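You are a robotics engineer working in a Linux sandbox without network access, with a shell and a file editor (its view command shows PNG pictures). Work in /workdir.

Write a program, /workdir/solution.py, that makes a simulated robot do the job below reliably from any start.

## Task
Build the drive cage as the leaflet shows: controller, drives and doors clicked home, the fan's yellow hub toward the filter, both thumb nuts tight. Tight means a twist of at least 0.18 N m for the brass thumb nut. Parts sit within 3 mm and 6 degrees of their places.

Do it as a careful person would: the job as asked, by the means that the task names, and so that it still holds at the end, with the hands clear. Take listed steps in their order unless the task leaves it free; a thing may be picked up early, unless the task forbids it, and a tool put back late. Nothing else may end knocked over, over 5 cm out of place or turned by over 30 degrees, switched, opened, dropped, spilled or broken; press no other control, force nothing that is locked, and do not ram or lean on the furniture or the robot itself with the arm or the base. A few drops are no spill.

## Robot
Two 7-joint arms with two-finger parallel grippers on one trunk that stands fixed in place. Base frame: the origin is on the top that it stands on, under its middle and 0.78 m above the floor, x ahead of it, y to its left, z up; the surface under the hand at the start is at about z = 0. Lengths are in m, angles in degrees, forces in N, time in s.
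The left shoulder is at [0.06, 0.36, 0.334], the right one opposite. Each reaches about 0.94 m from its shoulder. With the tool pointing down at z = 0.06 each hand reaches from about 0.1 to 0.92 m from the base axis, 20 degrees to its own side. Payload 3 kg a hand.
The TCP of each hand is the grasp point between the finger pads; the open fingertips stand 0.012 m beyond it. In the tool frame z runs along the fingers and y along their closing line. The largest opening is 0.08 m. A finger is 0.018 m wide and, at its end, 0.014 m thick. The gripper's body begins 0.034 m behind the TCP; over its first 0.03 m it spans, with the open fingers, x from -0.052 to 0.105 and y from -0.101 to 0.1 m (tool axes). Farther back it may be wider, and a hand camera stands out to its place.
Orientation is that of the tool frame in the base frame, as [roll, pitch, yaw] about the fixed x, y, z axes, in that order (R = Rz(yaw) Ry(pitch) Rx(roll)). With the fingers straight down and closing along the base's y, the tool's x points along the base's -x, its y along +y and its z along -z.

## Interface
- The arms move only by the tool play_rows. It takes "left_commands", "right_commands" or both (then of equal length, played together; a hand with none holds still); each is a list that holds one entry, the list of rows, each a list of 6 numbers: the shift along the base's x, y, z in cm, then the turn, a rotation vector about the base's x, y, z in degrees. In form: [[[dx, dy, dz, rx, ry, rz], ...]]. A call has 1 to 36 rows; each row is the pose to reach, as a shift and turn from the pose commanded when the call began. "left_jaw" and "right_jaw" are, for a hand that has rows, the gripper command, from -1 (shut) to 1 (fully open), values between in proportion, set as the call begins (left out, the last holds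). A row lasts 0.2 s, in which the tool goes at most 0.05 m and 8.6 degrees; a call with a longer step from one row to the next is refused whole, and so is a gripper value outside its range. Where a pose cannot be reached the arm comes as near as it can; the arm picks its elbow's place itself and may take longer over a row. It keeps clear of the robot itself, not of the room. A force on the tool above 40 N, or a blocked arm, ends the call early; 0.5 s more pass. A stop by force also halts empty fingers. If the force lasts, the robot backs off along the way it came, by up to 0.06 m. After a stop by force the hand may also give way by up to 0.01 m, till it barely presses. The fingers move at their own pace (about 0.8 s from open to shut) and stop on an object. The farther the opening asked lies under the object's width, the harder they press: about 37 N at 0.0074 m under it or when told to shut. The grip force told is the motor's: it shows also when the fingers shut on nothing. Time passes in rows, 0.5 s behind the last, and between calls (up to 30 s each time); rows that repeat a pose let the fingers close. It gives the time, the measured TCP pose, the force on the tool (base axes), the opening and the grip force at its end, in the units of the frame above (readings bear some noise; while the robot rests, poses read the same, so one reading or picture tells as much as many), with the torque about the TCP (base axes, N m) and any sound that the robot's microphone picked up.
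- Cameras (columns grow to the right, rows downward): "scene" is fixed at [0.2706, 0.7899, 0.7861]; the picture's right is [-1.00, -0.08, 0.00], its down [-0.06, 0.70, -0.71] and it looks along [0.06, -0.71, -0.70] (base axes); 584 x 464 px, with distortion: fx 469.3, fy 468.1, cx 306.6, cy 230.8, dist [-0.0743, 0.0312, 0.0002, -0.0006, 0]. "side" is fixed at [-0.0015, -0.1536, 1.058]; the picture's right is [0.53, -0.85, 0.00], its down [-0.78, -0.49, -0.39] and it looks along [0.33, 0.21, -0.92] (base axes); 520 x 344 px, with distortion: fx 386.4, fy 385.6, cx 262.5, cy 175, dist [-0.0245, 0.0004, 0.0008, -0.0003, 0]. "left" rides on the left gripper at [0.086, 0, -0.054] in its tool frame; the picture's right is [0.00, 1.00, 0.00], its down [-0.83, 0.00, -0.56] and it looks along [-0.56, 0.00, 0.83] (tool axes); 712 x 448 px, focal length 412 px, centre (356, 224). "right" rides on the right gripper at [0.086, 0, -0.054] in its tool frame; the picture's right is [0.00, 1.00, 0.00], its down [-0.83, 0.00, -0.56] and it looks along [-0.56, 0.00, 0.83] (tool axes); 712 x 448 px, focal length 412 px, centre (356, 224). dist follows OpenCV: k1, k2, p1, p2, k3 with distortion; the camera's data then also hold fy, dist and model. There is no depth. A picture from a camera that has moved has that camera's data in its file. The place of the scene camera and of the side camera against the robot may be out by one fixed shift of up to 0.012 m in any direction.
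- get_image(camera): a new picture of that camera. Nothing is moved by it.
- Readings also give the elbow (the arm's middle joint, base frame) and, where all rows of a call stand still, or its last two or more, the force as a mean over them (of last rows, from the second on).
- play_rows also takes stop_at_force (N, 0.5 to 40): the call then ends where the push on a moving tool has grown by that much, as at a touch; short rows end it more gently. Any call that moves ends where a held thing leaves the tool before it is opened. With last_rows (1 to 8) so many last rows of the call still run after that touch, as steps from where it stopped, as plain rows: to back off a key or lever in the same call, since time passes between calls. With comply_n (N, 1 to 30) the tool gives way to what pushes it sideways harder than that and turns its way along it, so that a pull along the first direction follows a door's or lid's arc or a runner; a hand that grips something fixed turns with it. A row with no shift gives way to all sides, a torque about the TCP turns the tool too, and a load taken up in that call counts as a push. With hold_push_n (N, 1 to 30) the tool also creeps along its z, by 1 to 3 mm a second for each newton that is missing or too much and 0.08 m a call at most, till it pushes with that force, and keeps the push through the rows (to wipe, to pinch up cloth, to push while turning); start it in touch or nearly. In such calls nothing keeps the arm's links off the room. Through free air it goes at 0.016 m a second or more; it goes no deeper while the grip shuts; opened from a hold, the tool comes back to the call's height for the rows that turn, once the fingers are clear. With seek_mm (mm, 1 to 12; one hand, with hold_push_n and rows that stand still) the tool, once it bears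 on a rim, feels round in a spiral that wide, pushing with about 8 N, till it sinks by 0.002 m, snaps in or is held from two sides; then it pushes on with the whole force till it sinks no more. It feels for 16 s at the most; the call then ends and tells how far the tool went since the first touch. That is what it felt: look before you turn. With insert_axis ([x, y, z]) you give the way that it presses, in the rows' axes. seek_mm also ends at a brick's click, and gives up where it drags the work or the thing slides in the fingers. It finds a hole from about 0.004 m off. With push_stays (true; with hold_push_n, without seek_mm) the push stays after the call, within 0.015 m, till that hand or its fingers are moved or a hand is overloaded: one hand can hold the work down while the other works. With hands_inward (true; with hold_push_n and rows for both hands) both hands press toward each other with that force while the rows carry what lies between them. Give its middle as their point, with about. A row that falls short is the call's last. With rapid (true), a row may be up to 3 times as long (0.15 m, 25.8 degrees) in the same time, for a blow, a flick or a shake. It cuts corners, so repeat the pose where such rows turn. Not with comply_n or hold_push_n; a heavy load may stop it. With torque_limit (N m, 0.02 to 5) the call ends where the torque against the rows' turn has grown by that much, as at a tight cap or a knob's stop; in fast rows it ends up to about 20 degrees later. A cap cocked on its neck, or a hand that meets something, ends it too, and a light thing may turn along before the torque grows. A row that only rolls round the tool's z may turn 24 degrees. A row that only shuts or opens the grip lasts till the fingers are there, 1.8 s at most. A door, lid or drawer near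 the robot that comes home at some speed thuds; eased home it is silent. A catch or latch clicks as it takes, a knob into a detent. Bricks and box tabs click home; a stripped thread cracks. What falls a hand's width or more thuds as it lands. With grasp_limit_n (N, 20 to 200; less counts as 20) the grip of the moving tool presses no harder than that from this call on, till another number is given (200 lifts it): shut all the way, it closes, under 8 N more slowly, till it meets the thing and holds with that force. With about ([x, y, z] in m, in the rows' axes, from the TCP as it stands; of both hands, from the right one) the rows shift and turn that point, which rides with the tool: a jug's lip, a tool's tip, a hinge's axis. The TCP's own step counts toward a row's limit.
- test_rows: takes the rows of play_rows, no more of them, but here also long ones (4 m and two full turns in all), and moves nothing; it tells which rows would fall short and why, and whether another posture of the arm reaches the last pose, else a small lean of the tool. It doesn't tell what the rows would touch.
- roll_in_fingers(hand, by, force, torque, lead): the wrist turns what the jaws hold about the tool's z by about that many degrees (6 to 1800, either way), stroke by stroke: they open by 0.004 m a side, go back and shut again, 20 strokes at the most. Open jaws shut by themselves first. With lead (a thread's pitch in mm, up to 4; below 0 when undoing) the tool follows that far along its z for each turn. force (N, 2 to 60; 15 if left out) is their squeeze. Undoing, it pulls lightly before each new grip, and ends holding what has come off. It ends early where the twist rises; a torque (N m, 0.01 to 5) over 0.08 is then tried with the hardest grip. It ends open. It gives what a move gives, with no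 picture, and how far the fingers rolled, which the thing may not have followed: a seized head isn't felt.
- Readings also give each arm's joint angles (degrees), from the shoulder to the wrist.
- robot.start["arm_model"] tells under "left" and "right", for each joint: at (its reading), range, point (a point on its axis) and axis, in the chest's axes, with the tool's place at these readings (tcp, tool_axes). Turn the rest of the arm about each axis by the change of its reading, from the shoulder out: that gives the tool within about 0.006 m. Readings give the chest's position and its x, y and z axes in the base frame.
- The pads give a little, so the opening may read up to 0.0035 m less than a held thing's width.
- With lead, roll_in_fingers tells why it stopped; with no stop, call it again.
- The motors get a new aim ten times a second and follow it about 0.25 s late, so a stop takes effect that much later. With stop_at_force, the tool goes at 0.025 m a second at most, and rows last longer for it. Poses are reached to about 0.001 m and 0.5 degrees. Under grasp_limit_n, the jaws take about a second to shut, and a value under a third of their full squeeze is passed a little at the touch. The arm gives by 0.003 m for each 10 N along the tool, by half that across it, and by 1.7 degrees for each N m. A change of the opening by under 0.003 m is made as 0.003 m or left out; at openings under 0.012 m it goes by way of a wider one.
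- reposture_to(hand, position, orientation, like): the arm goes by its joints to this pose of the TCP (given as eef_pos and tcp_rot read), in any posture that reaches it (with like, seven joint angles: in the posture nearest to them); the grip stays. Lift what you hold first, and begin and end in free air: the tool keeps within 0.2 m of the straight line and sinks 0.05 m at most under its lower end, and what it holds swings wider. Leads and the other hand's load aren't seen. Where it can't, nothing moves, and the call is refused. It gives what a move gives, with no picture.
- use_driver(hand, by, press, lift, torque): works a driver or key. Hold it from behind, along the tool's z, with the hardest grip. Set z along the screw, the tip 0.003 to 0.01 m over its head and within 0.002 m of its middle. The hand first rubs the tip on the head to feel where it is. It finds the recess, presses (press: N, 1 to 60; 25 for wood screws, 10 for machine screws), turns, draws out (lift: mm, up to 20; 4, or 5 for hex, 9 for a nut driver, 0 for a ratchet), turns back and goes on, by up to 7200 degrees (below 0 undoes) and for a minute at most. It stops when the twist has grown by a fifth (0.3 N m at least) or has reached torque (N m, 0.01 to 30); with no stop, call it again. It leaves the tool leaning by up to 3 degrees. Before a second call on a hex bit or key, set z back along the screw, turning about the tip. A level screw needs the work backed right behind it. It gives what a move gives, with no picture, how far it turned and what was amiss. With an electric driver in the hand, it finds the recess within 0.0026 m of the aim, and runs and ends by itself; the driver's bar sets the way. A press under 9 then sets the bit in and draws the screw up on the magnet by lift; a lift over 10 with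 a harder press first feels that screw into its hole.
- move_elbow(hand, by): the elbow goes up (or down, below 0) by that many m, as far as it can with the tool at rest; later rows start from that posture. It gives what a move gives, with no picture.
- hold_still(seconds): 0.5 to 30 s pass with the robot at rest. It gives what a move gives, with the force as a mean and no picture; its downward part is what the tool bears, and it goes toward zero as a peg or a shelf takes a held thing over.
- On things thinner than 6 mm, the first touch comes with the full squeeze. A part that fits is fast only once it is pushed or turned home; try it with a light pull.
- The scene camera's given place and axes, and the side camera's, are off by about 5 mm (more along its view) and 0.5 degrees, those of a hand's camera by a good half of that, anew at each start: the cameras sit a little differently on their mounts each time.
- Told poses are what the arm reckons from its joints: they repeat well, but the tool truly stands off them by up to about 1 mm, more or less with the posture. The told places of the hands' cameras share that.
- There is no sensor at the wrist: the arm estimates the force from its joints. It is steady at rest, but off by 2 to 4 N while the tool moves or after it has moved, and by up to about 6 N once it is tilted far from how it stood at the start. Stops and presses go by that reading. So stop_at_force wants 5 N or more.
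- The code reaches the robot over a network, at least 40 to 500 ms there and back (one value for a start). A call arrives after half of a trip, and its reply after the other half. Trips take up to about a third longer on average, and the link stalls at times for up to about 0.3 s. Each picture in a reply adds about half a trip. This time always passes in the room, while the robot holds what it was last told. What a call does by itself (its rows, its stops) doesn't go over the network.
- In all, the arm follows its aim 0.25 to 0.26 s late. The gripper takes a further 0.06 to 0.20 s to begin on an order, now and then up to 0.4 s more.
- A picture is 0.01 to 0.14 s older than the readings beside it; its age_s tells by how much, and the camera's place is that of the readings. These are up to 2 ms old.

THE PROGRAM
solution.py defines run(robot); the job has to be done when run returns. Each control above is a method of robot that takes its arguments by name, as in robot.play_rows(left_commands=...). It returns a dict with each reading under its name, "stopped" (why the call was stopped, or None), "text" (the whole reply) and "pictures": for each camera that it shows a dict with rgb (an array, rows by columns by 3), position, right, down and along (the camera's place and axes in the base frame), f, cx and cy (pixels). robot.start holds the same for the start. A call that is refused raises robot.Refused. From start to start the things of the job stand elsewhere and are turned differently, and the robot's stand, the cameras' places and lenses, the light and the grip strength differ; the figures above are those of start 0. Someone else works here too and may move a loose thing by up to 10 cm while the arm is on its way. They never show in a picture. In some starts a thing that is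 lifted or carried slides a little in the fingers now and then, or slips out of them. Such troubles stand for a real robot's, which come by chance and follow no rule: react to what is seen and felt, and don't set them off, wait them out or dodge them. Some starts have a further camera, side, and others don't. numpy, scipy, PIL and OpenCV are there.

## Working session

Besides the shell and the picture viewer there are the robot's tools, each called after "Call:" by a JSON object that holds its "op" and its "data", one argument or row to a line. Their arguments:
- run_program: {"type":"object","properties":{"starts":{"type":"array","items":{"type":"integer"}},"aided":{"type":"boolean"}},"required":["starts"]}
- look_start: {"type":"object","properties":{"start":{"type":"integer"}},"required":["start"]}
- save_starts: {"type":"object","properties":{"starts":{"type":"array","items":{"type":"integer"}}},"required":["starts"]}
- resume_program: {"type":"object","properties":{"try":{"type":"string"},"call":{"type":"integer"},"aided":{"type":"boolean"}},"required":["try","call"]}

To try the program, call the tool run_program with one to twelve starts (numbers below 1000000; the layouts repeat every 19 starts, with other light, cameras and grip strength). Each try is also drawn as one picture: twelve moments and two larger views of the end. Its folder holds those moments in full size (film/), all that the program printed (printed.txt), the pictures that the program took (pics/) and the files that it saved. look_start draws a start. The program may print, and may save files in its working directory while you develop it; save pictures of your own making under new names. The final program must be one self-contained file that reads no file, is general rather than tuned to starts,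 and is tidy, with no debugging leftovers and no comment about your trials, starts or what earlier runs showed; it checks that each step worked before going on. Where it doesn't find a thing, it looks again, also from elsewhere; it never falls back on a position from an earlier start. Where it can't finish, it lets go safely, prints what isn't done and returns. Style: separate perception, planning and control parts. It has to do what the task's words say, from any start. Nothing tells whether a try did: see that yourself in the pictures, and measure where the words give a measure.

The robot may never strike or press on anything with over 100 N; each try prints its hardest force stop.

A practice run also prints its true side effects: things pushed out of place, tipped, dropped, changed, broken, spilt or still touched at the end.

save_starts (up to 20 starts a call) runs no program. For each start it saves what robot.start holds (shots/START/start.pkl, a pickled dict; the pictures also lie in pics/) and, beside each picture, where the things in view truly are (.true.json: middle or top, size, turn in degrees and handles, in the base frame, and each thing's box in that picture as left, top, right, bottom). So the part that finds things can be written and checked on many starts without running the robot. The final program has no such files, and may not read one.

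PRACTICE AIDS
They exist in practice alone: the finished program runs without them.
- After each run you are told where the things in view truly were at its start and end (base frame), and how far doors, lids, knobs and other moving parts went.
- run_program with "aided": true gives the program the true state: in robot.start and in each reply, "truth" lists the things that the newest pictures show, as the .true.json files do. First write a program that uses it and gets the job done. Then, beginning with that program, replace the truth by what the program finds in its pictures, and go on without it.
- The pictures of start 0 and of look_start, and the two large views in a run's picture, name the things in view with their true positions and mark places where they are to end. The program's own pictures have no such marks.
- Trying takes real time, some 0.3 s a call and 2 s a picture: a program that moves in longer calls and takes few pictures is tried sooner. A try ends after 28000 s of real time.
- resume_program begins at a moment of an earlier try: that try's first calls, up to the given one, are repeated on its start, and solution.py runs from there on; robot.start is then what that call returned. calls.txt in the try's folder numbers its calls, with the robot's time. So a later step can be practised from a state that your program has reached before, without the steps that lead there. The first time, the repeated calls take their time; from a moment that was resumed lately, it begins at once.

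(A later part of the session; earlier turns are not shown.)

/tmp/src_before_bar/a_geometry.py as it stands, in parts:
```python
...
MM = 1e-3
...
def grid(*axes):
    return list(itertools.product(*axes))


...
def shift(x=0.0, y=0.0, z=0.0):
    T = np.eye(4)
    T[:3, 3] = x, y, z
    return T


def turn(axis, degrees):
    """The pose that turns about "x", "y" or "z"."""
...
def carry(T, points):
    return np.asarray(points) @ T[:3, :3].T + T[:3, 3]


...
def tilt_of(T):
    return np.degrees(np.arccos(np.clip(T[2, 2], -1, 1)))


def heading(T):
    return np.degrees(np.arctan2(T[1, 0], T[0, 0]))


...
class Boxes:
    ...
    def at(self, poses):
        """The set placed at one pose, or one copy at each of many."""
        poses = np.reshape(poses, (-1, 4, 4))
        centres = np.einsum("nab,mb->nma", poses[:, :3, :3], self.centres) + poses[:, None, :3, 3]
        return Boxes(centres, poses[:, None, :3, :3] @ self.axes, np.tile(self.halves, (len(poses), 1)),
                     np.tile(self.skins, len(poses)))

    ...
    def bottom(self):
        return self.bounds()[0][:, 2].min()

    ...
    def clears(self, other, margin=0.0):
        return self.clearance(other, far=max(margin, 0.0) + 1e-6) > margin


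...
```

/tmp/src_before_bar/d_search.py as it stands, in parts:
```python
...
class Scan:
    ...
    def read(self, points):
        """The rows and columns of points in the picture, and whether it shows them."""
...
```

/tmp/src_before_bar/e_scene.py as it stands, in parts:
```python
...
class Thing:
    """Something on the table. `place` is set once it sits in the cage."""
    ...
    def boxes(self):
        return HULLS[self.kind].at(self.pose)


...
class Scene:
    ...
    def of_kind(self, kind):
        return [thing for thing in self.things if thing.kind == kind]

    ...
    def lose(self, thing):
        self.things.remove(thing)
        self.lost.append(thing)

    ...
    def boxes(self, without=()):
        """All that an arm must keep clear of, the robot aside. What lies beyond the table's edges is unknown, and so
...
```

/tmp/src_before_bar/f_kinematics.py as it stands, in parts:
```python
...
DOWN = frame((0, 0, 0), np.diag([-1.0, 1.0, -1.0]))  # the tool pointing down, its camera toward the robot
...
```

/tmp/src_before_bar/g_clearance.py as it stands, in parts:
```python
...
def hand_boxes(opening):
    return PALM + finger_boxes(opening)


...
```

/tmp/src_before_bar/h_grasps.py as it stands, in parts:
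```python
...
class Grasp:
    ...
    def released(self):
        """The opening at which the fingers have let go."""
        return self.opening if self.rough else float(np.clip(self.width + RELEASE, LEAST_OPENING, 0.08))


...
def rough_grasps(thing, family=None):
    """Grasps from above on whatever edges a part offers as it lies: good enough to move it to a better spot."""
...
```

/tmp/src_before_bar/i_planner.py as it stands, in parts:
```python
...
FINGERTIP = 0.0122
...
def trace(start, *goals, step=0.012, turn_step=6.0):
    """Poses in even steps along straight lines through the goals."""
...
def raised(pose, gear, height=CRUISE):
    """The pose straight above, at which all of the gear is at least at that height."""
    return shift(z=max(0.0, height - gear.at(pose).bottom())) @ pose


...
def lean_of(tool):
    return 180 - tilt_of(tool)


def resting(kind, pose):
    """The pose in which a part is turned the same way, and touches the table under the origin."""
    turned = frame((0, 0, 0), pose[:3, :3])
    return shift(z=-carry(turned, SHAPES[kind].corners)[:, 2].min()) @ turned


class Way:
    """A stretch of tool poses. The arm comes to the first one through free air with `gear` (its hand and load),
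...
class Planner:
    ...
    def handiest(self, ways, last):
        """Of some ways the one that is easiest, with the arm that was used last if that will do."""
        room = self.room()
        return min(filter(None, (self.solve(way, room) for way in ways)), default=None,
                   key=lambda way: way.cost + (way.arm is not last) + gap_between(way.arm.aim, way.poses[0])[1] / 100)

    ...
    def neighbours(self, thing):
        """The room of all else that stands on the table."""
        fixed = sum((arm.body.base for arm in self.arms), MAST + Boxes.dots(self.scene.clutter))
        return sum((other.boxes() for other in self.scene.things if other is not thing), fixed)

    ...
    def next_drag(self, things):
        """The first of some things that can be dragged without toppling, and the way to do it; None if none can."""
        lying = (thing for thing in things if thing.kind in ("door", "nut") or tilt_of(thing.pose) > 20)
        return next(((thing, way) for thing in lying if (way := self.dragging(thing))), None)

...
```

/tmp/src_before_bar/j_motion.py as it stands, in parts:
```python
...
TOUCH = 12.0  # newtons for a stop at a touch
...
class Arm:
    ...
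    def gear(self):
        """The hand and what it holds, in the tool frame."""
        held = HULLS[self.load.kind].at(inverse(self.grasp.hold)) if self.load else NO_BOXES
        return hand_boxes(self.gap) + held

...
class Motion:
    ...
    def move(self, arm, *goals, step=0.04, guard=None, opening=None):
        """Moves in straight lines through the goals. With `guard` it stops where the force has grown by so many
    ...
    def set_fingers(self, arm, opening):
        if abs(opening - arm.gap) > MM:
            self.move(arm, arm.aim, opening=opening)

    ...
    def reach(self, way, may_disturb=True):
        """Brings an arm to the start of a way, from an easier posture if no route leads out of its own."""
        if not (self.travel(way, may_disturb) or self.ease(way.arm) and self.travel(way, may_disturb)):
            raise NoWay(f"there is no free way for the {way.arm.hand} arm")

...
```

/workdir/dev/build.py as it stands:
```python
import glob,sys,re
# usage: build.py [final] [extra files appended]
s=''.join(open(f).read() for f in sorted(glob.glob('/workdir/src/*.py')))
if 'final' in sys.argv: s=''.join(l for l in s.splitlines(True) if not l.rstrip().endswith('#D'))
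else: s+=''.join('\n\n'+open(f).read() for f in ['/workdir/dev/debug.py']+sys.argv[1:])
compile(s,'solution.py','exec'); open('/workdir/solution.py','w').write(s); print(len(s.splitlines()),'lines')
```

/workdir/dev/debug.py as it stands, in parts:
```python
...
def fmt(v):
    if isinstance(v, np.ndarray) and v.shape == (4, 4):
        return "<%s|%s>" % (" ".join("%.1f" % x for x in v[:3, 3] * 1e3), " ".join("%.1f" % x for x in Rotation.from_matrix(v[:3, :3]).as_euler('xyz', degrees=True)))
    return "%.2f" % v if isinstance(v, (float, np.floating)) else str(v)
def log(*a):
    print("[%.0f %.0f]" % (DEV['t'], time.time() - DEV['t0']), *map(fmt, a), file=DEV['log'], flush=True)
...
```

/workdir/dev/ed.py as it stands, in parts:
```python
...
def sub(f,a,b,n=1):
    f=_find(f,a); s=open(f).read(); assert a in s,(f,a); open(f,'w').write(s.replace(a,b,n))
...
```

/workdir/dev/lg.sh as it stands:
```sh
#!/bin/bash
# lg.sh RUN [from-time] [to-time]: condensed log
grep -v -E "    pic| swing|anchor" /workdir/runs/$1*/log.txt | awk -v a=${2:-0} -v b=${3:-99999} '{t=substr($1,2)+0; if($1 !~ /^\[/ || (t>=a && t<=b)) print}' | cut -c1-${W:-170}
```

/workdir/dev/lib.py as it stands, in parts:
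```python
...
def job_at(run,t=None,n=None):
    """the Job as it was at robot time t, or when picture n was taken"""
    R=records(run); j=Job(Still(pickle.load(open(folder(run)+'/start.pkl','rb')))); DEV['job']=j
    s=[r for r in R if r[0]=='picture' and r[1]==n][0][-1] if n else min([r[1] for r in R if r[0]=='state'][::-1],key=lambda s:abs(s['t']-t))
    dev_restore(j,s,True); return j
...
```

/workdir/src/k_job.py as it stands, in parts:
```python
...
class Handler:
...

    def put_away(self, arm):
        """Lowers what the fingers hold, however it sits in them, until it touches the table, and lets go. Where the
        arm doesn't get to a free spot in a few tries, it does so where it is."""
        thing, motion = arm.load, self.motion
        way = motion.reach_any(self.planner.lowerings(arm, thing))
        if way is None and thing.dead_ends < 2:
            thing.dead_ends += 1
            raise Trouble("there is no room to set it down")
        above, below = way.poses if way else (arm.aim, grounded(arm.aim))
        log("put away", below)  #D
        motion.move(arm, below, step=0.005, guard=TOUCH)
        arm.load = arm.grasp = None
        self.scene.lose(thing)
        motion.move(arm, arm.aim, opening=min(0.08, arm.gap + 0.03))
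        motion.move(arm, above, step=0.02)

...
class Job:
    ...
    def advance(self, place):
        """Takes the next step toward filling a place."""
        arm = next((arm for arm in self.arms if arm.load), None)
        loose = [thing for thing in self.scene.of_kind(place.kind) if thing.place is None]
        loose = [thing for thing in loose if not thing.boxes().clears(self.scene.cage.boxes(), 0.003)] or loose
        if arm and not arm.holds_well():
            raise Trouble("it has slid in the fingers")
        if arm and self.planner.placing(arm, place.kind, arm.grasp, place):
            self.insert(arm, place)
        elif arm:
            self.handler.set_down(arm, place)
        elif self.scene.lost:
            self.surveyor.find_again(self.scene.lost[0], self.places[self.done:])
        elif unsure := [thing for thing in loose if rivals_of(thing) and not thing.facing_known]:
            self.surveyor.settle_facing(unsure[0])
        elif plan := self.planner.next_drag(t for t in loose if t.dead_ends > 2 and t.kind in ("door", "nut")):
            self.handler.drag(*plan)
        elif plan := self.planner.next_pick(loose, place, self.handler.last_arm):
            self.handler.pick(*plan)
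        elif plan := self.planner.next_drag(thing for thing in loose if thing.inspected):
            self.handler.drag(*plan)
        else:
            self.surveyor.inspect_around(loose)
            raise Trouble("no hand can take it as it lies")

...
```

```bash
cd /workdir; sed -n 399,561p src/i_planner.py
```

```text
    def next_pick(self, things, place, last):
        """The part, grasp and way to pick next: for the place if one will do, else to set it down in a better way.
        None if no hand can take any of the things."""
        options = [self.fetching(thing, place, self.arms, last) for thing in things]
        if plan := min(options, key=lambda option: option[0], default=(np.inf, None))[1]:
            return plan
        put_off = {aim: [] for aim in AIMS}
        for aim in AIMS:
            rough = aim == "elsewhere" or place.kind == "nut"
            options = [(*option, thing) for thing in things
                       for option in self.grasp_options(thing, self.arms, rough_grasps(thing) if rough else None)]
            for _, thing, grasp, way in self.easiest_first(options, aim):
                if way.effort > EASY or thing.set_down and aim == "elsewhere":
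                    put_off[aim].append((thing, grasp, way))
                elif self.setting_down(way.arm, thing, grasp, place, aim):
                    return thing, grasp, way
        return next(((thing, grasp, way) for aim in AIMS for thing, grasp, way in patiently(put_off[aim])
                     if self.setting_down(way.arm, thing, grasp, place, aim)), None)

    def easiest_first(self, options, aim):
        """Yields the options (cost, arm, grasp, thing) that serve an aim with their ways, by their total cost."""
        solved, end = [], time.process_time() + 3 * PATIENCE
        for cost, arm, grasp, thing in sorted(options, key=lambda option: option[0]):
            if solved and time.process_time() > end:
                break
            while solved and solved[0][0] < cost + 0.8:
                yield solved.pop(0)
            way = self.stances_for(thing, grasp, aim) and self.picking(arm, thing, grasp)
            if way:
                solved = sorted(solved + [(cost + way.cost, thing, grasp, way)], key=lambda option: option[0])
        yield from patiently(solved)

    @staticmethod
    def stances_for(thing, grasp, aim):
        """The poses at the table's origin in which a grasp can set a part down for an aim, the most upright first.
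        A nut is turned about the fingers' line as far as it will go, and then tips onto its rim or its hub."""
        tilt, anyhow = tilt_of(thing.pose), aim == "elsewhere"
        if thing.kind == "nut" and grasp.rough:
            limit = {"ready": 62, "upright": min(105, tilt - 30), "elsewhere": 181}[aim]
            poses = [resting("nut", turn("y", lean) @ DOWN @ inverse(grasp.hold)) for lean in range(-50, 51, 2)]
            poses = sorted((p for p in poses if tilt_of(p) < limit and (not anyhow or stays("nut", p))), key=tilt_of)
        else:
            limit = {"ready": 45 if thing.kind == "door" else 95, "upright": tilt - 10, "elsewhere": tilt + 10}[aim]
            poses = [s.pose for s in sorted(STANCES[thing.kind], key=lambda s: s.tilt) if s.steady and s.tilt < limit]
            if anyhow and tilt > 20:
                poses.append(resting(thing.kind, thing.pose))
        hand, fall = hand_boxes(grasp.released()), 15 * MM if anyhow and thing.kind not in ("door", "nut") else 2 * MM
        poses = (p for p in poses if lean_of(p @ grasp.hold) < MOST_LEAN and hand.at(p @ grasp.hold).bottom() > -fall)
        return list(itertools.islice(poses, 1 if thing.kind == "nut" else None))

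    def neighbours(self, thing):
        """The room of all else that stands on the table."""
        fixed = sum((arm.body.base for arm in self.arms), MAST + Boxes.dots(self.scene.clutter))
        return sum((other.boxes() for other in self.scene.things if other is not thing), fixed)

    def free_spots(self, arm, thing):
        """Points on the table with room around them: those that have the most and lie well for the arm first."""
        (near, far), (right, left) = self.scene.extent
        xs, ys = np.arange(max(near, 0.15), far - 0.08, 0.03), np.arange(right + 0.08, left - 0.08, 0.03)
        points = np.array(grid(xs, ys))
        probes = Boxes.spanning((pm(1), pm(1), (2, 100))).at([shift(x, y) for x, y in points])
        gaps, spots = probes.clearances(self.neighbours(thing), far=0.12), []
        costs = (np.linalg.norm(points - [0.48, 0.25 * arm.side], axis=1) - 3 * gaps
                 + 0.5 * np.linalg.norm(points - thing.pose[:2, 3], axis=1) + 0.3 * (gaps < thing.shape.radius + 0.015))
        for index in np.argsort(costs):
            apart = all(np.linalg.norm(points[index] - spot) > 0.07 for spot in spots)
            if apart and gaps[index] > thing.shape.radius / 2 + 0.02:
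                spots.append(points[index])
        return np.reshape(spots, (-1, 2))

    def setting_down(self, arm, thing, grasp, place, aim):
        """A pose on the table that serves an aim, and the way to set the part down in it; None if there is none."""
        room, others, hand = self.room([thing]), self.neighbours(thing), hand_boxes(grasp.released())
        gear, now = hand + HULLS[thing.kind].at(inverse(grasp.hold)), thing.pose @ grasp.hold
        best, tolerated, end = (np.inf, None), 2.2, time.process_time() + PATIENCE
        for stance, spot in grid(self.stances_for(thing, grasp, aim), self.free_spots(arm, thing)[:12]):
            poses = [shift(*spot) @ turn("z", yaw) @ stance for yaw in range(0, 360, 30)]
            for pose in sorted(poses, key=lambda p: gap_between(p @ grasp.hold, now)[1]):
                tool = shift(z=max(0.8 * MM, MM - hand.at(pose @ grasp.hold).bottom())) @ pose @ grasp.hold
                entry, away = raised(tool, gear, 0.1), tool @ shift(z=-0.11)
                checks = [(hand.at(trace(entry, tool, away)), room), (HULLS[thing.kind].grown(12).at(pose), others)]
                way = time.process_time() < end and self.solve(Way(arm, [entry, tool, away], gear, checks), room)
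                if way and way.effort < 1.3 and way.cost + 0.9 < best[0]:
                    effort = self.effort_from(thing, pose, place, aim) if stays(thing.kind, pose) else 1.0
                    cost = way.cost + (min(effort, 2.5) if aim == "elsewhere" else effort) + sum(
                        np.all(np.array(gap_between(pose, former)) < (0.05, 45)) for former in thing.set_down)
                    best = (cost, (pose, way)) if cost < best[0] else best
            if best[0] < tolerated:
                break
            tolerated += 0.4 * (best[1] is not None)
        return best[1]

    def effort_from(self, thing, pose, place, aim):
        """How hard it is to pick a part up from a pose: for its place, or else to turn it more upright."""
        now, thing.pose = thing.pose, pose
        try:
            plan = self.fetching(thing, place, self.arms, enough=3.0)[1]
            if plan:
                hands = hand_boxes(plan[1].opening).at([shift(z=0.01) @ tool for tool in plan[2].poses])
                return plan[2].effort + 150 * (0.008 - hands.clearance(self.room([thing]), far=0.008))
            if aim == "ready":
                return np.inf
            options = [(*option, thing) for option in self.grasp_options(thing, self.arms)]
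            return next((0.5 + way.effort for *_, way in self.easiest_first(options, "upright")), np.inf)
        finally:
            thing.pose = now

    def drag_shifts(self, thing):
        """Shifts over the table that run a part into nothing: first those that leave the most room around it, last
        those that take it back to where it was dragged from."""
        others, hull, (low, high) = self.neighbours(thing), thing.boxes(), np.transpose(self.scene.extent)
        now, down, shifts = min(hull.clearance(others), 0.0), shift(z=MM - hull.bottom()), []
        for yaw in range(0, 360, 20):
            step = shift(*turn("z", yaw)[:3, 0] * DRAG)
            end = carry(step @ thing.pose, thing.shape.centre)[:2]
            on_table = np.all((end > low + 0.08) & (end < high - 0.08))
            if on_table and hull.at(trace(np.eye(4), step)).clears(others, now - MM):
                gap = hull.at(down @ step).clearance(others, far=0.1)
                returns = sum(np.linalg.norm(end - former) < 0.8 * DRAG for former in self.scene.dragged_from)
                shifts.append((gap + 0.05 * min(np.linalg.norm(end), 0.45) - 0.1 * returns, step))
        return [step for _, step in sorted(shifts, key=lambda option: -option[0])]

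    @staticmethod
    def touches(thing):
        """Poses in which shut fingertips bear on top of a part; upright ones near its middle first."""
        skin, middle, points = carry(thing.pose, skin_of(thing.kind)), carry(thing.pose, thing.shape.centre), []
        for point in middle[:2] + np.array(grid(*[both_ways(0.012, 0.024, 0.036, 0.048, 0.07)] * 2)):
            around = [skin[np.linalg.norm(skin[:, :2] - point - offset, axis=1) < 0.004, 2].max(initial=-1.0)
                      for offset in grid(*[pm(0.005)] * 2)]
            if min(around) > 0 and np.ptp(around) < 0.005:
                points.append([*point, np.mean(around)])
        leans = (*both_ways(21, 27), 45)
        tools = [turn("z", yaw) @ turn("y", lean) @ DOWN for yaw, lean in grid(range(0, 360, 15), leans)]
        tips = [finger_boxes(0.0).at(tool).corners().reshape(-1, 3) for tool in tools]
        tools = [shift(*-tip[tip[:, 2] < tip[:, 2].min() + MM].mean(0)) @ tool for tool, tip in zip(tools, tips)]
        touches = sorted((shift(*point) @ tool for point, tool in grid(points, tools)),
                         key=lambda touch: 15 * np.linalg.norm(touch[:2, 3] - middle[:2]) + lean_of(touch) / 50)
        return np.reshape(touches, (-1, 4, 4))

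    def next_drag(self, things):
        """The first of some things that can be dragged without toppling, and the way to do it; None if none can."""
        lying = (thing for thing in things if thing.kind in ("door", "nut") or tilt_of(thing.pose) > 20)
        return next(((thing, way) for thing in lying if (way := self.dragging(thing))), None)

    def dragging(self, thing):
        """The way of shut fingertips onto a part and along with it into more room: above it, on it, and moved.
        A touch that has been tried isn't tried again."""
        hand, room = hand_boxes(0.0), self.room([thing])

        def gaps(poses):
            return hand.at(poses).clearances(room, far=0.005).reshape(len(poses), len(hand)).min(1)

        touches, steps = self.touches(thing), self.drag_shifts(thing)[:8]
        for former in self.scene.dragged_by:
            touches = touches[np.linalg.norm((touches - former) * [1, 1, 1, 30], axis=(1, 2)) > 1]
        touches = touches[gaps(touches) > 3 * MM]
        for step in patiently(steps + [shift(*step[:3, 3] / 2) for step in steps]):
            for touch in touches[gaps(step @ touches) > 3 * MM][:30]:
                poses = [raised(touch, hand), touch, step @ touch, raised(step @ touch, hand)]
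                checks = [(hand.at(trace(*poses)), room)]
                if way := self.handiest([Way(arm, poses, hand, checks) for arm in self.arms], None):
                    return way
        return None
```

```bash
cd /workdir; grep -n "def log_begin" -A32 dev/debug.py | cut -c1-200; grep -n "MOST_LEAN =\|MOST_LEAN,\|AIMS =" src/*.py; grep -n "def resting" -A8 src/*.py; sed -n 118,181p src/h_grasps.py; awk '$2>1180 && $2<1260' runs/065_start110/calls.txt | tr '\n' ';'
```

```text
61:def log_begin(job, robot):
62-    DEV['job'] = job; DEV['keys'] = set(robot.start) | {'arm_model'}; DEV['t'] = robot.start['t']
63-    if robot.start['t'] > 0.01:
64-        states = [r[1] for r in dev_records('/workdir/runs/' + open('/workdir/dev/resume.txt').read().strip()) if r[0] == 'state']
65-        s = min(states, key=lambda s: abs(s['t'] - robot.start['t'])); log('resumed at', s['t'], robot.start['t'])
66-        dev_restore(job, s)
67-real_run = run
68-def run(robot):
69-    if robot.start['t'] > 0.01:
70-        first = pickle.load(open('/workdir/runs/' + open('/workdir/dev/resume.txt').read().strip() + '/start.pkl', 'rb'))
71-        robot.start['arm_model'] = first['arm_model']; robot.start['pictures'] = first['pictures']
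72-    pickle.dump({k: v for k, v in robot.start.items()}, open('start.pkl', 'wb'))
73-    try: real_run(robot)
74-    except SystemExit: log_before()
75-    except Exception: log(traceback.format_exc()); print(traceback.format_exc()[-900:])
76-    print('real time %.0f s, robot %.0f s, %d pictures' % (time.time() - DEV['t0'], DEV['t'], DEV['n']))
src/i_planner.py:13:AIMS = ("ready", "upright", "elsewhere")  # why a part is set down: to go in next, to turn it, or only to free it
src/i_planner.py:16:MOST_LEAN = 52  # degrees from straight down
src/i_planner.py:67:def resting(kind, pose):
src/i_planner.py-68-    """The pose in which a part is turned the same way, and touches the table under the origin."""
src/i_planner.py-69-    turned = frame((0, 0, 0), pose[:3, :3])
src/i_planner.py-70-    return shift(z=-carry(turned, SHAPES[kind].corners)[:, 2].min()) @ turned
src/i_planner.py-71-
src/i_planner.py-72-
src/i_planner.py-73-class Way:
src/i_planner.py-74-    """A stretch of tool poses. The arm comes to the first one through free air with `gear` (its hand and load),
src/i_planner.py-75-    and goes on in straight lines; `checks` are pairs of boxes (hand, room) that must stay apart there."""
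    name. Where the part lies aslant, they also come tilted so that y is one of its own axes."""
    extents = np.ptp(thing.shape.corners, axis=0) * np.linalg.norm(thing.pose[:2, :3], axis=0)
    x, y = thing.pose[:2, np.argmax(extents * [1.1, 1, 1])]
    for yaw in range(0, 360, 90):
        level = shift(*carry(thing.pose, thing.shape.centre)) @ turn("z", yaw + np.degrees(np.arctan2(y, x)))
        yield (yaw, "level"), level
        along = level[:3, 1] @ thing.pose[:3, :3]
        own = thing.pose[:3, np.abs(along).argmax()] * np.sign(along[np.abs(along).argmax()])
        if np.abs(along).max() < 0.995:
            ahead = unit(np.cross(own, UP))
            yield (yaw, "tilted"), frame(level[:3, 3], np.c_[ahead, own, np.cross(ahead, own)])


def rim_grasps(nut, family=None):
    """Grasps across a nut's level diameters that lean about them, to get it out of a corner or to turn it over."""
    middle, (x, y, z), grasps = shift(*carry(nut.pose, (0, 0, 2 * MM))), nut.pose[:3, 2], []
    yaws = np.arange(0, 360, 15) if abs(z) > 0.98 else np.degrees(np.arctan2(y, x)) + np.array([0, 180])
    for (index, yaw), lean in grid(enumerate(yaws), (*both_ways(8, 14, 18, 20, 22, 26), 32, 38, 44, 50)):
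        own = (index // 2 if len(yaws) > 2 else index, round(lean / 13))
        tool = inverse(nut.pose) @ middle @ turn("z", yaw) @ turn("y", lean) @ DOWN
        grasps += [Grasp(tool @ shift(np.sign(lean) * aside * MM, 0, -depth * MM), 0.0256, 0.04,
                         1 + np.hypot(aside, depth) / 20, own, skew=0.0)
                   for aside, depth in grid((0, 3, 6), (3, 6, 8.5, 10, 11.5, 13)) if family in (None, own)]
    return grasps


def rough_grasps(thing, family=None):
    """Grasps from above on whatever edges a part offers as it lies: good enough to move it to a better spot."""
    if thing.kind == "nut":
        return rim_grasps(thing, family)
    skin, grasps = carry(thing.pose, skin_of(thing.kind)), []
    leans, alongs = both_ways(10, 20, 34, 46), both_ways(0.12, 0.3, 0.5, 0.7)
    for (name, base), lean, along in grid(closing_frames(thing), leans, alongs):
        if family and family[1:3] != (name, lean):
            continue
        local = carry(inverse(base), skin) - [along * thing.shape.radius, 0, 0]
        top = local[np.abs(local[:, 0]) < 8 * MM, 2].max(initial=0.0)
        on_top = base @ shift(along * thing.shape.radius, 0, top) @ turn("y", lean) @ DOWN
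        lowest = SKIM - finger_boxes(0.0).at(on_top).bottom()
        for height in np.unique(np.maximum(np.array([-8, -2, 3, 6]) * MM, lowest + np.array([0, 0, 0, 1.5]) * MM)):
            tool = shift(*base[:3, 2] * height) @ on_top
            cost = 2 + abs(along) / 2 + (tool[2, 3] - skin[:, 2].min()) * 10
            grasps += closings(thing, tool, carry(inverse(tool), skin), cost, ("rough", name, lean))
    return clear_of(thing.kind, grasps)


def closings(thing, tool, skin, cost, family):
    """The ways for the fingers to close on what a tool pose has between its pads: square on, or so that they
    swivel it. `skin` is in the tool's frame."""
    between, grasps = between_pads(skin), []
    if len(between) < 15 or not 3 * MM < np.ptp(between[:, 1]) < 0.072:
        return grasps
    low, high = between[:, 1].min(), between[:, 1].max()
    first, second = (between[np.abs(between[:, 1] - face) < 0.6 * MM][:, ::2] for face in (low, high))
    askew = np.linalg.norm(first[:, None] - second, axis=2).min() / (high - low)
    cost += askew + np.abs(np.r_[first, second][:, 0].mean()) * 50
    for skew, spare in grid(both_ways(5, 12, 20, 30), (14, 9)):
        slant = abs(np.tan(np.radians(skew)))
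        opening = (high - low) * np.hypot(1, slant) + (spare + 18 * slant) * MM
        if askew < 0.45 and slant * (high - low) < 0.011 and opening < 0.084:
            hold = inverse(thing.pose) @ swivelled(tool @ shift(y=(low + high) / 2), skew)
            grasps.append(Grasp(hold, high - low, min(0.08, round(opening, 3)), cost + slant + 2 / spare,
                                (*family, skew), skew))
    return grasps
589 1180.7 s play_rows;590 1182.2 s play_rows;591 1183.4 s play_rows;592 1185.3 s play_rows;593 1186.6 s play_rows;594 1187.9 s play_rows;595 1189.8 s play_rows;596 1193.8 s reposture_to;597 1194.0 s get_image;598 1196.9 s reposture_to;599 1197.1 s get_image;600 1201.7 s reposture_to;601 1201.9 s get_image;602 1204.6 s reposture_to;603 1204.8 s get_image;604 1208.6 s reposture_to;605 1208.8 s get_image;606 1212.4 s reposture_to;607 1212.6 s get_image;608 1222.2 s play_rows;609 1223.9 s play_rows;610 1224.0 s get_image;611 1230.0 s play_rows;612 1230.2 s get_image;613 1233.0 s play_rows;614 1234.4 s play_rows;615 1235.7 s play_rows;616 1237.6 s play_rows;617 1239.6 s play_rows;618 1241.5 s reposture_to;619 1245.8 s play_rows;620 1247.2 s play_rows;621 1248.5 s play_rows;622 1250.6 s play_rows;623 1253.6 s reposture_to;624 1253.8 s get_image;625 1256.7 s reposture_to;626 1256.8 s get_image;
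```

```bash
cd /workdir; cat > /tmp/t1.py <<'E'
exec(open('/workdir/dev/lib.py').read())
t=Thing('bar',resting('bar',turn('x',90)))
gs=rough_grasps(t)
print(len(gs))
seen=set()
for g in gs:
    k=tuple(np.round(g.hold[:3,3]/MM))+(round(lean_of(t.pose@g.hold)),)
    if k in seen or abs(g.hold[0,3])>.005 or k[-1]>5: continue
    seen.add(k)
    print(k,g.width,g.opening,g.released(),[(a,round(lean_of(resting('bar',turn('x',a))@g.hold)),round(hand_boxes(g.released()).at(resting('bar',turn('x',a))@g.hold).bottom()/MM,1)) for a in (62,58,55,50,45)])
E
OMP_NUM_THREADS=1 python3 /tmp/t1.py
```

```text
8324
(np.float64(0.0), np.float64(5.0), np.float64(-0.0), 0) 0.00800000000000023 0.022 0.022 [(62, 28, np.float64(-8.6)), (58, 32, np.float64(-15.1)), (55, 35, np.float64(-20.8)), (50, 40, np.float64(-30.2)), (45, 45, np.float64(-39.3))]
(np.float64(0.0), np.float64(7.0), np.float64(-0.0), 0) 0.00800000000000023 0.022 0.022 [(62, 28, np.float64(-6.5)), (58, 32, np.float64(-13.1)), (55, 35, np.float64(-18.8)), (50, 40, np.float64(-28.3)), (45, 45, np.float64(-37.6))]
(np.float64(0.0), np.float64(12.0), np.float64(0.0), 0) 0.00800000000000023 0.022 0.022 [(62, 28, np.float64(-2.1)), (58, 32, np.float64(-8.8)), (55, 35, np.float64(-14.7)), (50, 40, np.float64(-24.5)), (45, 45, np.float64(-34.1))]
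(np.float64(0.0), np.float64(15.0), np.float64(0.0), 0) 0.00800000000000023 0.022 0.022 [(62, 28, np.float64(0.6)), (58, 32, np.float64(-6.3)), (55, 35, np.float64(-12.3)), (50, 40, np.float64(-22.2)), (45, 45, np.float64(-32.0))]
```

```bash
cd /workdir; python3 - <<'E'
exec(open('/workdir/dev/ed.py').read())
sub('i_','''    def drag_shifts(self, thing):''','''    def next_toppling(self, things):
        """A bar that stands on its edge on the bare table, and the way of shut fingertips to push it over: above a
        spot beside it, there, over its middle, and up. None if there is none with the room to fall."""
        for bar in (thing for thing in things if thing.kind == "bar" and tilt_of(thing.pose) > 60):
            hand, room, others, ways = hand_boxes(0.0), self.room([bar]), self.neighbours(bar), []
            top = carry(bar.pose, bar.shape.corners)[:, 2].max()
            for arm, side, yaw in grid(self.arms, (90, -90), (0, 90, 180, 270)):
                level = shift(*bar.pose[:2, 3], top + FINGERTIP - 5 * MM) @ turn("z", heading(bar.pose) + side)
                beside, over = (level @ shift(x=ahead) @ turn("z", yaw) @ DOWN for ahead in (-0.03, 0.005))
                poses = [raised(beside, hand), beside, over, raised(over, hand)]
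                if top < 0.023 and bar.boxes().at(trace(np.eye(4), shift(*level[:3, 0] * 0.025))).clears(others):
                    ways.append(Way(arm, poses, hand, [(hand.at(trace(*poses)), room)]))
            if way := self.handiest(ways, None):
                return bar, way
        return None

    def drag_shifts(self, thing):''')
sub('k_','''    def put_away(self, arm):''','''    def topple(self, thing, way):
        """Pushes a part over from its edge with the shut fingertips."""
        arm, motion, (_, beside, over, _) = way.arm, self.motion, way.poses
        log("topple", thing.kind, arm.hand, beside, over)  #D
        motion.set_fingers(arm, 0.0)
        motion.reach(way)
        self.scene.lose(thing)
        if motion.move(arm, beside, step=0.015, guard=TOUCH):
            motion.move(arm, over, step=0.005, guard=TOUCH)
        motion.move(arm, raised(arm.aim, arm.gear()), step=0.02)

    def put_away(self, arm):''')
sub('k_','''        elif plan := self.planner.next_drag(t for t in loose if t.dead_ends''','''        elif plan := self.planner.next_toppling(loose):
            self.handler.topple(*plan)
        elif plan := self.planner.next_drag(t for t in loose if t.dead_ends''')
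E
python3 dev/build.py; echo 065_start110 > dev/resume.txt; cat > /tmp/t2.py <<'E'
exec(open('/workdir/dev/lib.py').read())
for tt in (1213,1273,1337,1403,1473):
    j=job_at('065_start110',t=tt)
    bars=j.scene.of_kind('bar'); t0=time.time()
    p=j.planner.next_toppling(bars)
    print(tt,[fmt(b.pose) for b in bars],p and (p[1].arm.hand,p[1].cost,[fmt(x) for x in p[1].poses]),time.time()-t0)
E
OMP_NUM_THREADS=1 python3 /tmp/t2.py; grep -n "def landing" -A16 src/e_scene.py; grep -n "def lose" -A12 src/e_scene.py; grep -n "def reach\b" -A25 src/j_motion.py
```

```text
3291 lines
1213 ['<465.0 -216.4 23.8|89.7 -0.4 -96.9>'] None 0.003350496292114258
1273 ['<600.5 -340.3 8.8|-90.0 -0.4 -127.1>'] ('right', np.float64(0.10318914756869263), ['<624.4 -358.4 202.2|180.0 0.0 -37.1>', '<624.4 -358.4 25.8|180.0 0.0 -37.1>', '<596.5 -337.3 25.8|180.0 0.0 -37.1>', '<596.5 -337.3 202.2|180.0 0.0 -37.1>']) 0.19226741790771484
1337 ['<601.1 -339.4 9.0|89.8 -0.3 -127.2>'] ('right', np.float64(0.127862261363112), ['<625.0 -357.5 202.2|180.0 0.0 -37.2>', '<625.0 -357.5 25.6|180.0 0.0 -37.2>', '<597.1 -336.3 25.6|180.0 0.0 -37.2>', '<597.1 -336.3 202.2|180.0 0.0 -37.2>']) 0.21812009811401367
1403 ['<599.2 -339.4 8.2|90.1 -0.1 -37.2>'] ('right', np.float64(0.1180356371003113), ['<581.1 -363.3 202.2|180.0 0.0 -37.2>', '<581.1 -363.3 24.6|180.0 0.0 -37.2>', '<602.3 -335.4 24.6|180.0 0.0 -37.2>', '<602.3 -335.4 202.2|180.0 0.0 -37.2>']) 0.19292473793029785
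1473 ['<601.4 -339.3 8.5|89.9 -0.2 -157.1>'] ('right', np.float64(0.11504805710082183), ['<589.7 -311.7 202.2|180.0 0.0 -67.1>', '<589.7 -311.7 25.1|180.0 0.0 -67.1>', '<603.3 -343.9 25.1|180.0 0.0 -67.1>', '<603.3 -343.9 202.2|180.0 0.0 -67.1>']) 0.18706679344177246
212:    def landing(self, thing):
213-        """Where a thing would be if it came straight down: on the cage, or just over the table."""
214-        on_cage = not Boxes.dots(np.r_[thing.pose[:2, 3], 0.05][None]).clears(self.cage.boxes())
215-        return shift(z=min(0.0, (RIM if on_cage else 12) * MM - thing.boxes().bottom())) @ thing.pose
216-
217-    def solid_room(self, without=()):
218-        """The room that no other part can be in."""
219-        solid = [thing for thing in self.things if thing not in without and not thing.kind.endswith("rest")]
220-        return sum((thing.boxes() for thing in solid), MAST.grown(-10))
221-
222-    def boxes(self, without=()):
223-        """All that an arm must keep clear of, the robot aside. What lies beyond the table's edges is unknown, and so
224-        is the table itself before it has been surveyed."""
225-        (_, far), (right, left) = np.array(self.extent) / MM
226-        right = min(right - 150, -560) if self.surveyed else -560
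227-        room = Boxes.spanning((pm(2000), pm(2000), (-200, -0.6 if self.surveyed else 170)),
228-                              (pm(2000), (right - 500, right), pm(2000)), (pm(2000), (left + 150, 2000), (0, 200)),
208:    def lose(self, thing):
209-        self.things.remove(thing)
210-        self.lost.append(thing)
211-
212-    def landing(self, thing):
213-        """Where a thing would be if it came straight down: on the cage, or just over the table."""
214-        on_cage = not Boxes.dots(np.r_[thing.pose[:2, 3], 0.05][None]).clears(self.cage.boxes())
215-        return shift(z=min(0.0, (RIM if on_cage else 12) * MM - thing.boxes().bottom())) @ thing.pose
216-
217-    def solid_room(self, without=()):
218-        """The room that no other part can be in."""
219-        solid = [thing for thing in self.things if thing not in without and not thing.kind.endswith("rest")]
220-        return sum((thing.boxes() for thing in solid), MAST.grown(-10))
212:    def reach(self, way, may_disturb=True):
213-        """Brings an arm to the start of a way, from an easier posture if no route leads out of its own."""
214-        if not (self.travel(way, may_disturb) or self.ease(way.arm) and self.travel(way, may_disturb)):
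215-            raise NoWay(f"there is no free way for the {way.arm.hand} arm")
216-
217-    def travel(self, way, may_disturb):
218-        """Follows a route to the start of a way; the other arm stands aside where it is too near. Returns whether
219-        there was a route."""
220-        arm, planner = way.arm, self.planner
221-        partner, room, banned, refused = planner.partner(arm), planner.room([arm.load]), [], False
222-        needed = planner.whole_sweep(arm, way.postures, way.gear)
223-        for _ in range(14):
224-            around = room if may_disturb else room + partner.boxes().grown(8)
225-            near = planner.shortcut(way, around)
226-            route = [] if near is not None else planner.route(arm, way.postures[0], arm.gear(), around, banned)
227-            if route is None:
228-                break
229-            postures = near if near is not None else np.vstack(list(map(joint_trace, [arm.q] + route, route)))
230-            if may_disturb and not self.stand_aside(partner, needed + planner.whole_sweep(arm, postures, arm.gear())):
231-                may_disturb = False
232-                if not (self.stand_aside(partner, needed) or self.park(arm) and self.stand_aside(partner, needed)):
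233-                    break
234-            elif near is not None:
235-                return self.move(arm, way.poses[0])
236-            elif self.swing(arm, route[0], way.poses[0] if len(route) == 1 else arm.linkage.state(route[0])[0][0]):
237-                if len(route) == 1:
```

Call:
{"op": "resume_program", "data": {
  "try": "065_start110",
  "call": 595,
  "aided": true
}}

```text
start 110: the program ran to its end; ended at 1786 s after 155 calls; force stops 0; side effects: none; picture: runs/066_start110/film.png
truly, at the start (base frame, m): cage fan middle [0.319, -0.315, 0.043], turned -89.0 degrees; dust filter middle [0.296, 0.427, 0.072], turned -115.0 degrees; lock bar middle [0.46, -0.205, 0.019], turned -90.0 degrees; slim drive middle [0.23, 0.285, 0.058], turned -115.0 degrees; slim drive middle [0.242, 0.312, 0.058], turned -115.0 degrees; slim drive middle [0.255, 0.34, 0.058], turned -115.0 degrees; slim drive middle [0.268, 0.367, 0.058], turned -115.0 degrees; bay door middle [0.541, 0.037, 0.011], turned -66.0 degrees; bay door middle [0.512, -0.022, 0.011], turned -88.0 degrees; bay door middle [0.229, -0.16, 0.011], turned 17.0 degrees; bay door middle [0.203, 0.117, 0.011], turned -7.0 degrees; brass thumb nut middle [0.541, -0.093, 0.007], turned 81.0 degrees; brass thumb nut middle [0.537, -0.223, 0.007], turned -149.0 degrees; controller board middle [0.28, 0.393, 0.063], turned -115.0 degrees; drive cage leaflet middle [0.711, 0.159, 0.133], turned -89.0 degrees; lock bar rest middle [0.44, -0.205, 0.008], turned -90.0 degrees
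truly, at the end (base frame, m): cage fan middle [0.34, 0.028, 0.097], turned -90.0 degrees; dust filter middle [0.34, 0.0, 0.084], turned -90.0 degrees; lock bar middle [0.362, 0.079, 0.139], turned -90.0 degrees; slim drive middle [0.34, 0.106, 0.07], turned -90.0 degrees; slim drive middle [0.34, 0.082, 0.07], turned -90.0 degrees; slim drive middle [0.34, 0.058, 0.07], turned -90.0 degrees; slim drive middle [0.34, 0.13, 0.07], turned -90.0 degrees; bay door middle [0.34, 0.082, 0.136], turned -90.0 degrees; bay door middle [0.34, 0.13, 0.136], turned -90.0 degrees; bay door middle [0.34, 0.106, 0.136], turned -90.0 degrees; bay door middle [0.34, 0.058, 0.136], turned -90.0 degrees; brass thumb nut middle [0.362, -0.02, 0.15], turned 59.0 degrees; brass thumb nut middle [0.362, 0.18, 0.15], turned -137.0 degrees; controller board middle [0.34, 0.153, 0.075], turned -90.0 degrees; drive rest middle [0.263, 0.356, 0.014], turned -115.0 degrees
The drive cage is built.
real time 521 s, robot 1785 s, 44 pictures
```

```bash
cd /workdir; W=170 dev/lg.sh 066_start110 1180 1420 | grep -E "pick|set down|topple|TROUBLE|found|fallen|truth|held|miss|lowered|!" | head -50; grep -c topple solution.py; grep -n "def next_toppling" src/*.py
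```

```text
[1197 304] found bar 0.35 <465.6 -216.7 15.5|-0.0 -2.4 -98.4>
[1212 316] fallen bar <465.6 -216.7 15.5|-0.0 -2.4 -98.4> (0.9595427381087656, 1687) <464.9 -216.4 23.9|89.4 -0.3 -96.9>
[1212 316]       truth bar err [ 0.9 -0.4 -0.1] yaw -97.0 tilt 90
[1212 316]       truth bar err [ 0.9 -0.4 -0.1] yaw -97.0 tilt 90
[1212 318] pick bar right <464.9 -216.4 23.9|89.7 -0.3 -96.9> hold <0.0 1.1 0.0|90.3 0.0 -0.3> 0.02
[1224 321]       truth bar err [ 0.7  0.1 -0.5] yaw -97.0 tilt 90
[1230 322]       truth bar err [ 0.7 -0.4 -0.3] yaw -97.0 tilt 90
[1240 325] set down <600.0 -340.0 9.4|89.7 -0.2 -126.7>
[1257 331] found bar 0.17 <597.3 -337.4 10.6|0.2 -0.0 -126.5>
[1271 341] fallen bar <597.3 -337.4 10.6|0.2 -0.0 -126.5> (0.9943611380114947, 1737) <601.0 -340.5 9.1|89.8 -0.3 -126.6>
[1271 341]       truth bar err [ 1.  -0.5  0.1] yaw -127.0 tilt 90
[1271 341]       truth bar err [ 1.  -0.5  0.1] yaw -127.0 tilt 90
[1271 341] topple bar right <625.0 -358.4 25.9|180.0 0.0 -36.6> <596.9 -337.5 25.9|180.0 0.0 -36.6>
[1300 347] found bar 0.89 <590.6 -332.5 4.1|0.3 0.1 -126.7>
[1300 347]       truth bar err [ 0.6 -0.5  0. ] yaw -127.0 tilt 0
[1300 347] pick bar right <590.6 -332.5 4.0|0.0 0.0 -126.7> hold <38.0 0.0 9.5|180.0 0.0 0.0> 0.03
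[1304 349]       truth bar err [ 0.3 -0.1  0. ] yaw -127.0 tilt 0
[1310 350]       truth bar err [0.3 0.2 0.1] yaw -127.0 tilt 0
[1329 357]  held 0.85 365 <-0.4 -0.8 -1.3|-0.4 -2.9 0.1>
[1329 357]       truth bar err [-0.4  0.9  1.1] yaw -90.0 tilt 3
[1334 360]  held 0.86 360 <0.4 0.2 0.2|0.1 -0.1 -0.0>
[1334 360]       truth bar err [-0.1  1.3  2. ] yaw -90.0 tilt 0
[1334 360]  miss 0.76 <0.5 -0.3 0.2|0.1 -0.0 0.1>
[1338 361]  lowered 1.58 1.00 -0.00 [-0.5  0.1 -0.3]
[1342 363]       truth bar err [0.2 0.8 0.5] yaw -90.0 tilt 0
[1342 364] pick nut right <537.5 -223.9 6.6|0.2 0.1 -11.6> hold <0.0 0.0 7.5|180.0 0.0 -150.0> 0.04
[1347 365]       truth nut err [ 0.8 -0.4 -0.5] yaw -149.0 tilt 0
[1354 367]       truth nut err [ 0.8 -0.1 -0.5] yaw -149.0 tilt 0
[1372 374]  held 0.82 90 <-1.1 -0.2 0.5|-0.1 0.7 -0.1>
[1372 374]       truth nut err [ 0.4 -0.5  0.2] yaw -107.0 tilt 1
[1376 376]  held 0.79 87 <-0.4 0.1 0.1|-0.2 0.1 -0.0>
[1376 376]       truth nut err [ 0.2 -0.1  0.4] yaw -107.0 tilt 1
[1376 376]  miss 0.34 <0.0 0.1 0.2|-0.2 0.4 -0.1>
[1380 377]  lowered 6.31 5.00 -0.00 [-0.3  0.2  3.3]
[1420 392]    ! roll_in_fingers  {'fingers rolled': 540.0, 'strokes': 5} [0.3 1.1 0.9] [ 0.5  0.1 -0.4]
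4
src/i_planner.py:506:    def next_toppling(self, things):
```

```bash
cd /workdir; pkill -f sim.py; python3 dev/build.py final && python3 dev/unused.py; echo "long lines: $(awk 'length>120' solution.py | wc -l)"; grep -n -i -E "debug|log_|open\(|pickle|truth|TODO|#D" solution.py | head; cp solution.py dev/solution_final_067.py; diff dev/solution_final_064.py solution.py
```

```text
3169 lines
never used: [('run', 3160)]
undefined: set()
long lines: 0
2261a2262,2277
>     def next_toppling(self, things):
>         """A bar that stands on its edge on the bare table, and the way of shut fingertips to push it over: above a
>         spot beside it, there, over its middle, and up. None if there is none with the room to fall."""
>         for bar in (thing for thing in things if thing.kind == "bar" and tilt_of(thing.pose) > 60):
>             hand, room, others, ways = hand_boxes(0.0), self.room([bar]), self.neighbours(bar), []
>             top = carry(bar.pose, bar.shape.corners)[:, 2].max()
>             for arm, side, yaw in grid(self.arms, (90, -90), (0, 90, 180, 270)):
>                 level = shift(*bar.pose[:2, 3], top + FINGERTIP - 5 * MM) @ turn("z", heading(bar.pose) + side)
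>                 beside, over = (level @ shift(x=ahead) @ turn("z", yaw) @ DOWN for ahead in (-0.03, 0.005))
>                 poses = [raised(beside, hand), beside, over, raised(over, hand)]
>                 if top < 0.023 and bar.boxes().at(trace(np.eye(4), shift(*level[:3, 0] * 0.025))).clears(others):
>                     ways.append(Way(arm, poses, hand, [(hand.at(trace(*poses)), room)]))
>             if way := self.handiest(ways, None):
>                 return bar, way
>         return None
> 
2885a2902,2911
>     def topple(self, thing, way):
>         """Pushes a part over from its edge with the shut fingertips."""
>         arm, motion, (_, beside, over, _) = way.arm, self.motion, way.poses
>         motion.set_fingers(arm, 0.0)
>         motion.reach(way)
>         self.scene.lose(thing)
>         if motion.move(arm, beside, step=0.015, guard=TOUCH):
>             motion.move(arm, over, step=0.005, guard=TOUCH)
>         motion.move(arm, raised(arm.aim, arm.gear()), step=0.02)
> 
2980a3007,3008
>         elif plan := self.planner.next_toppling(loose):
>             self.handler.topple(*plan)
```

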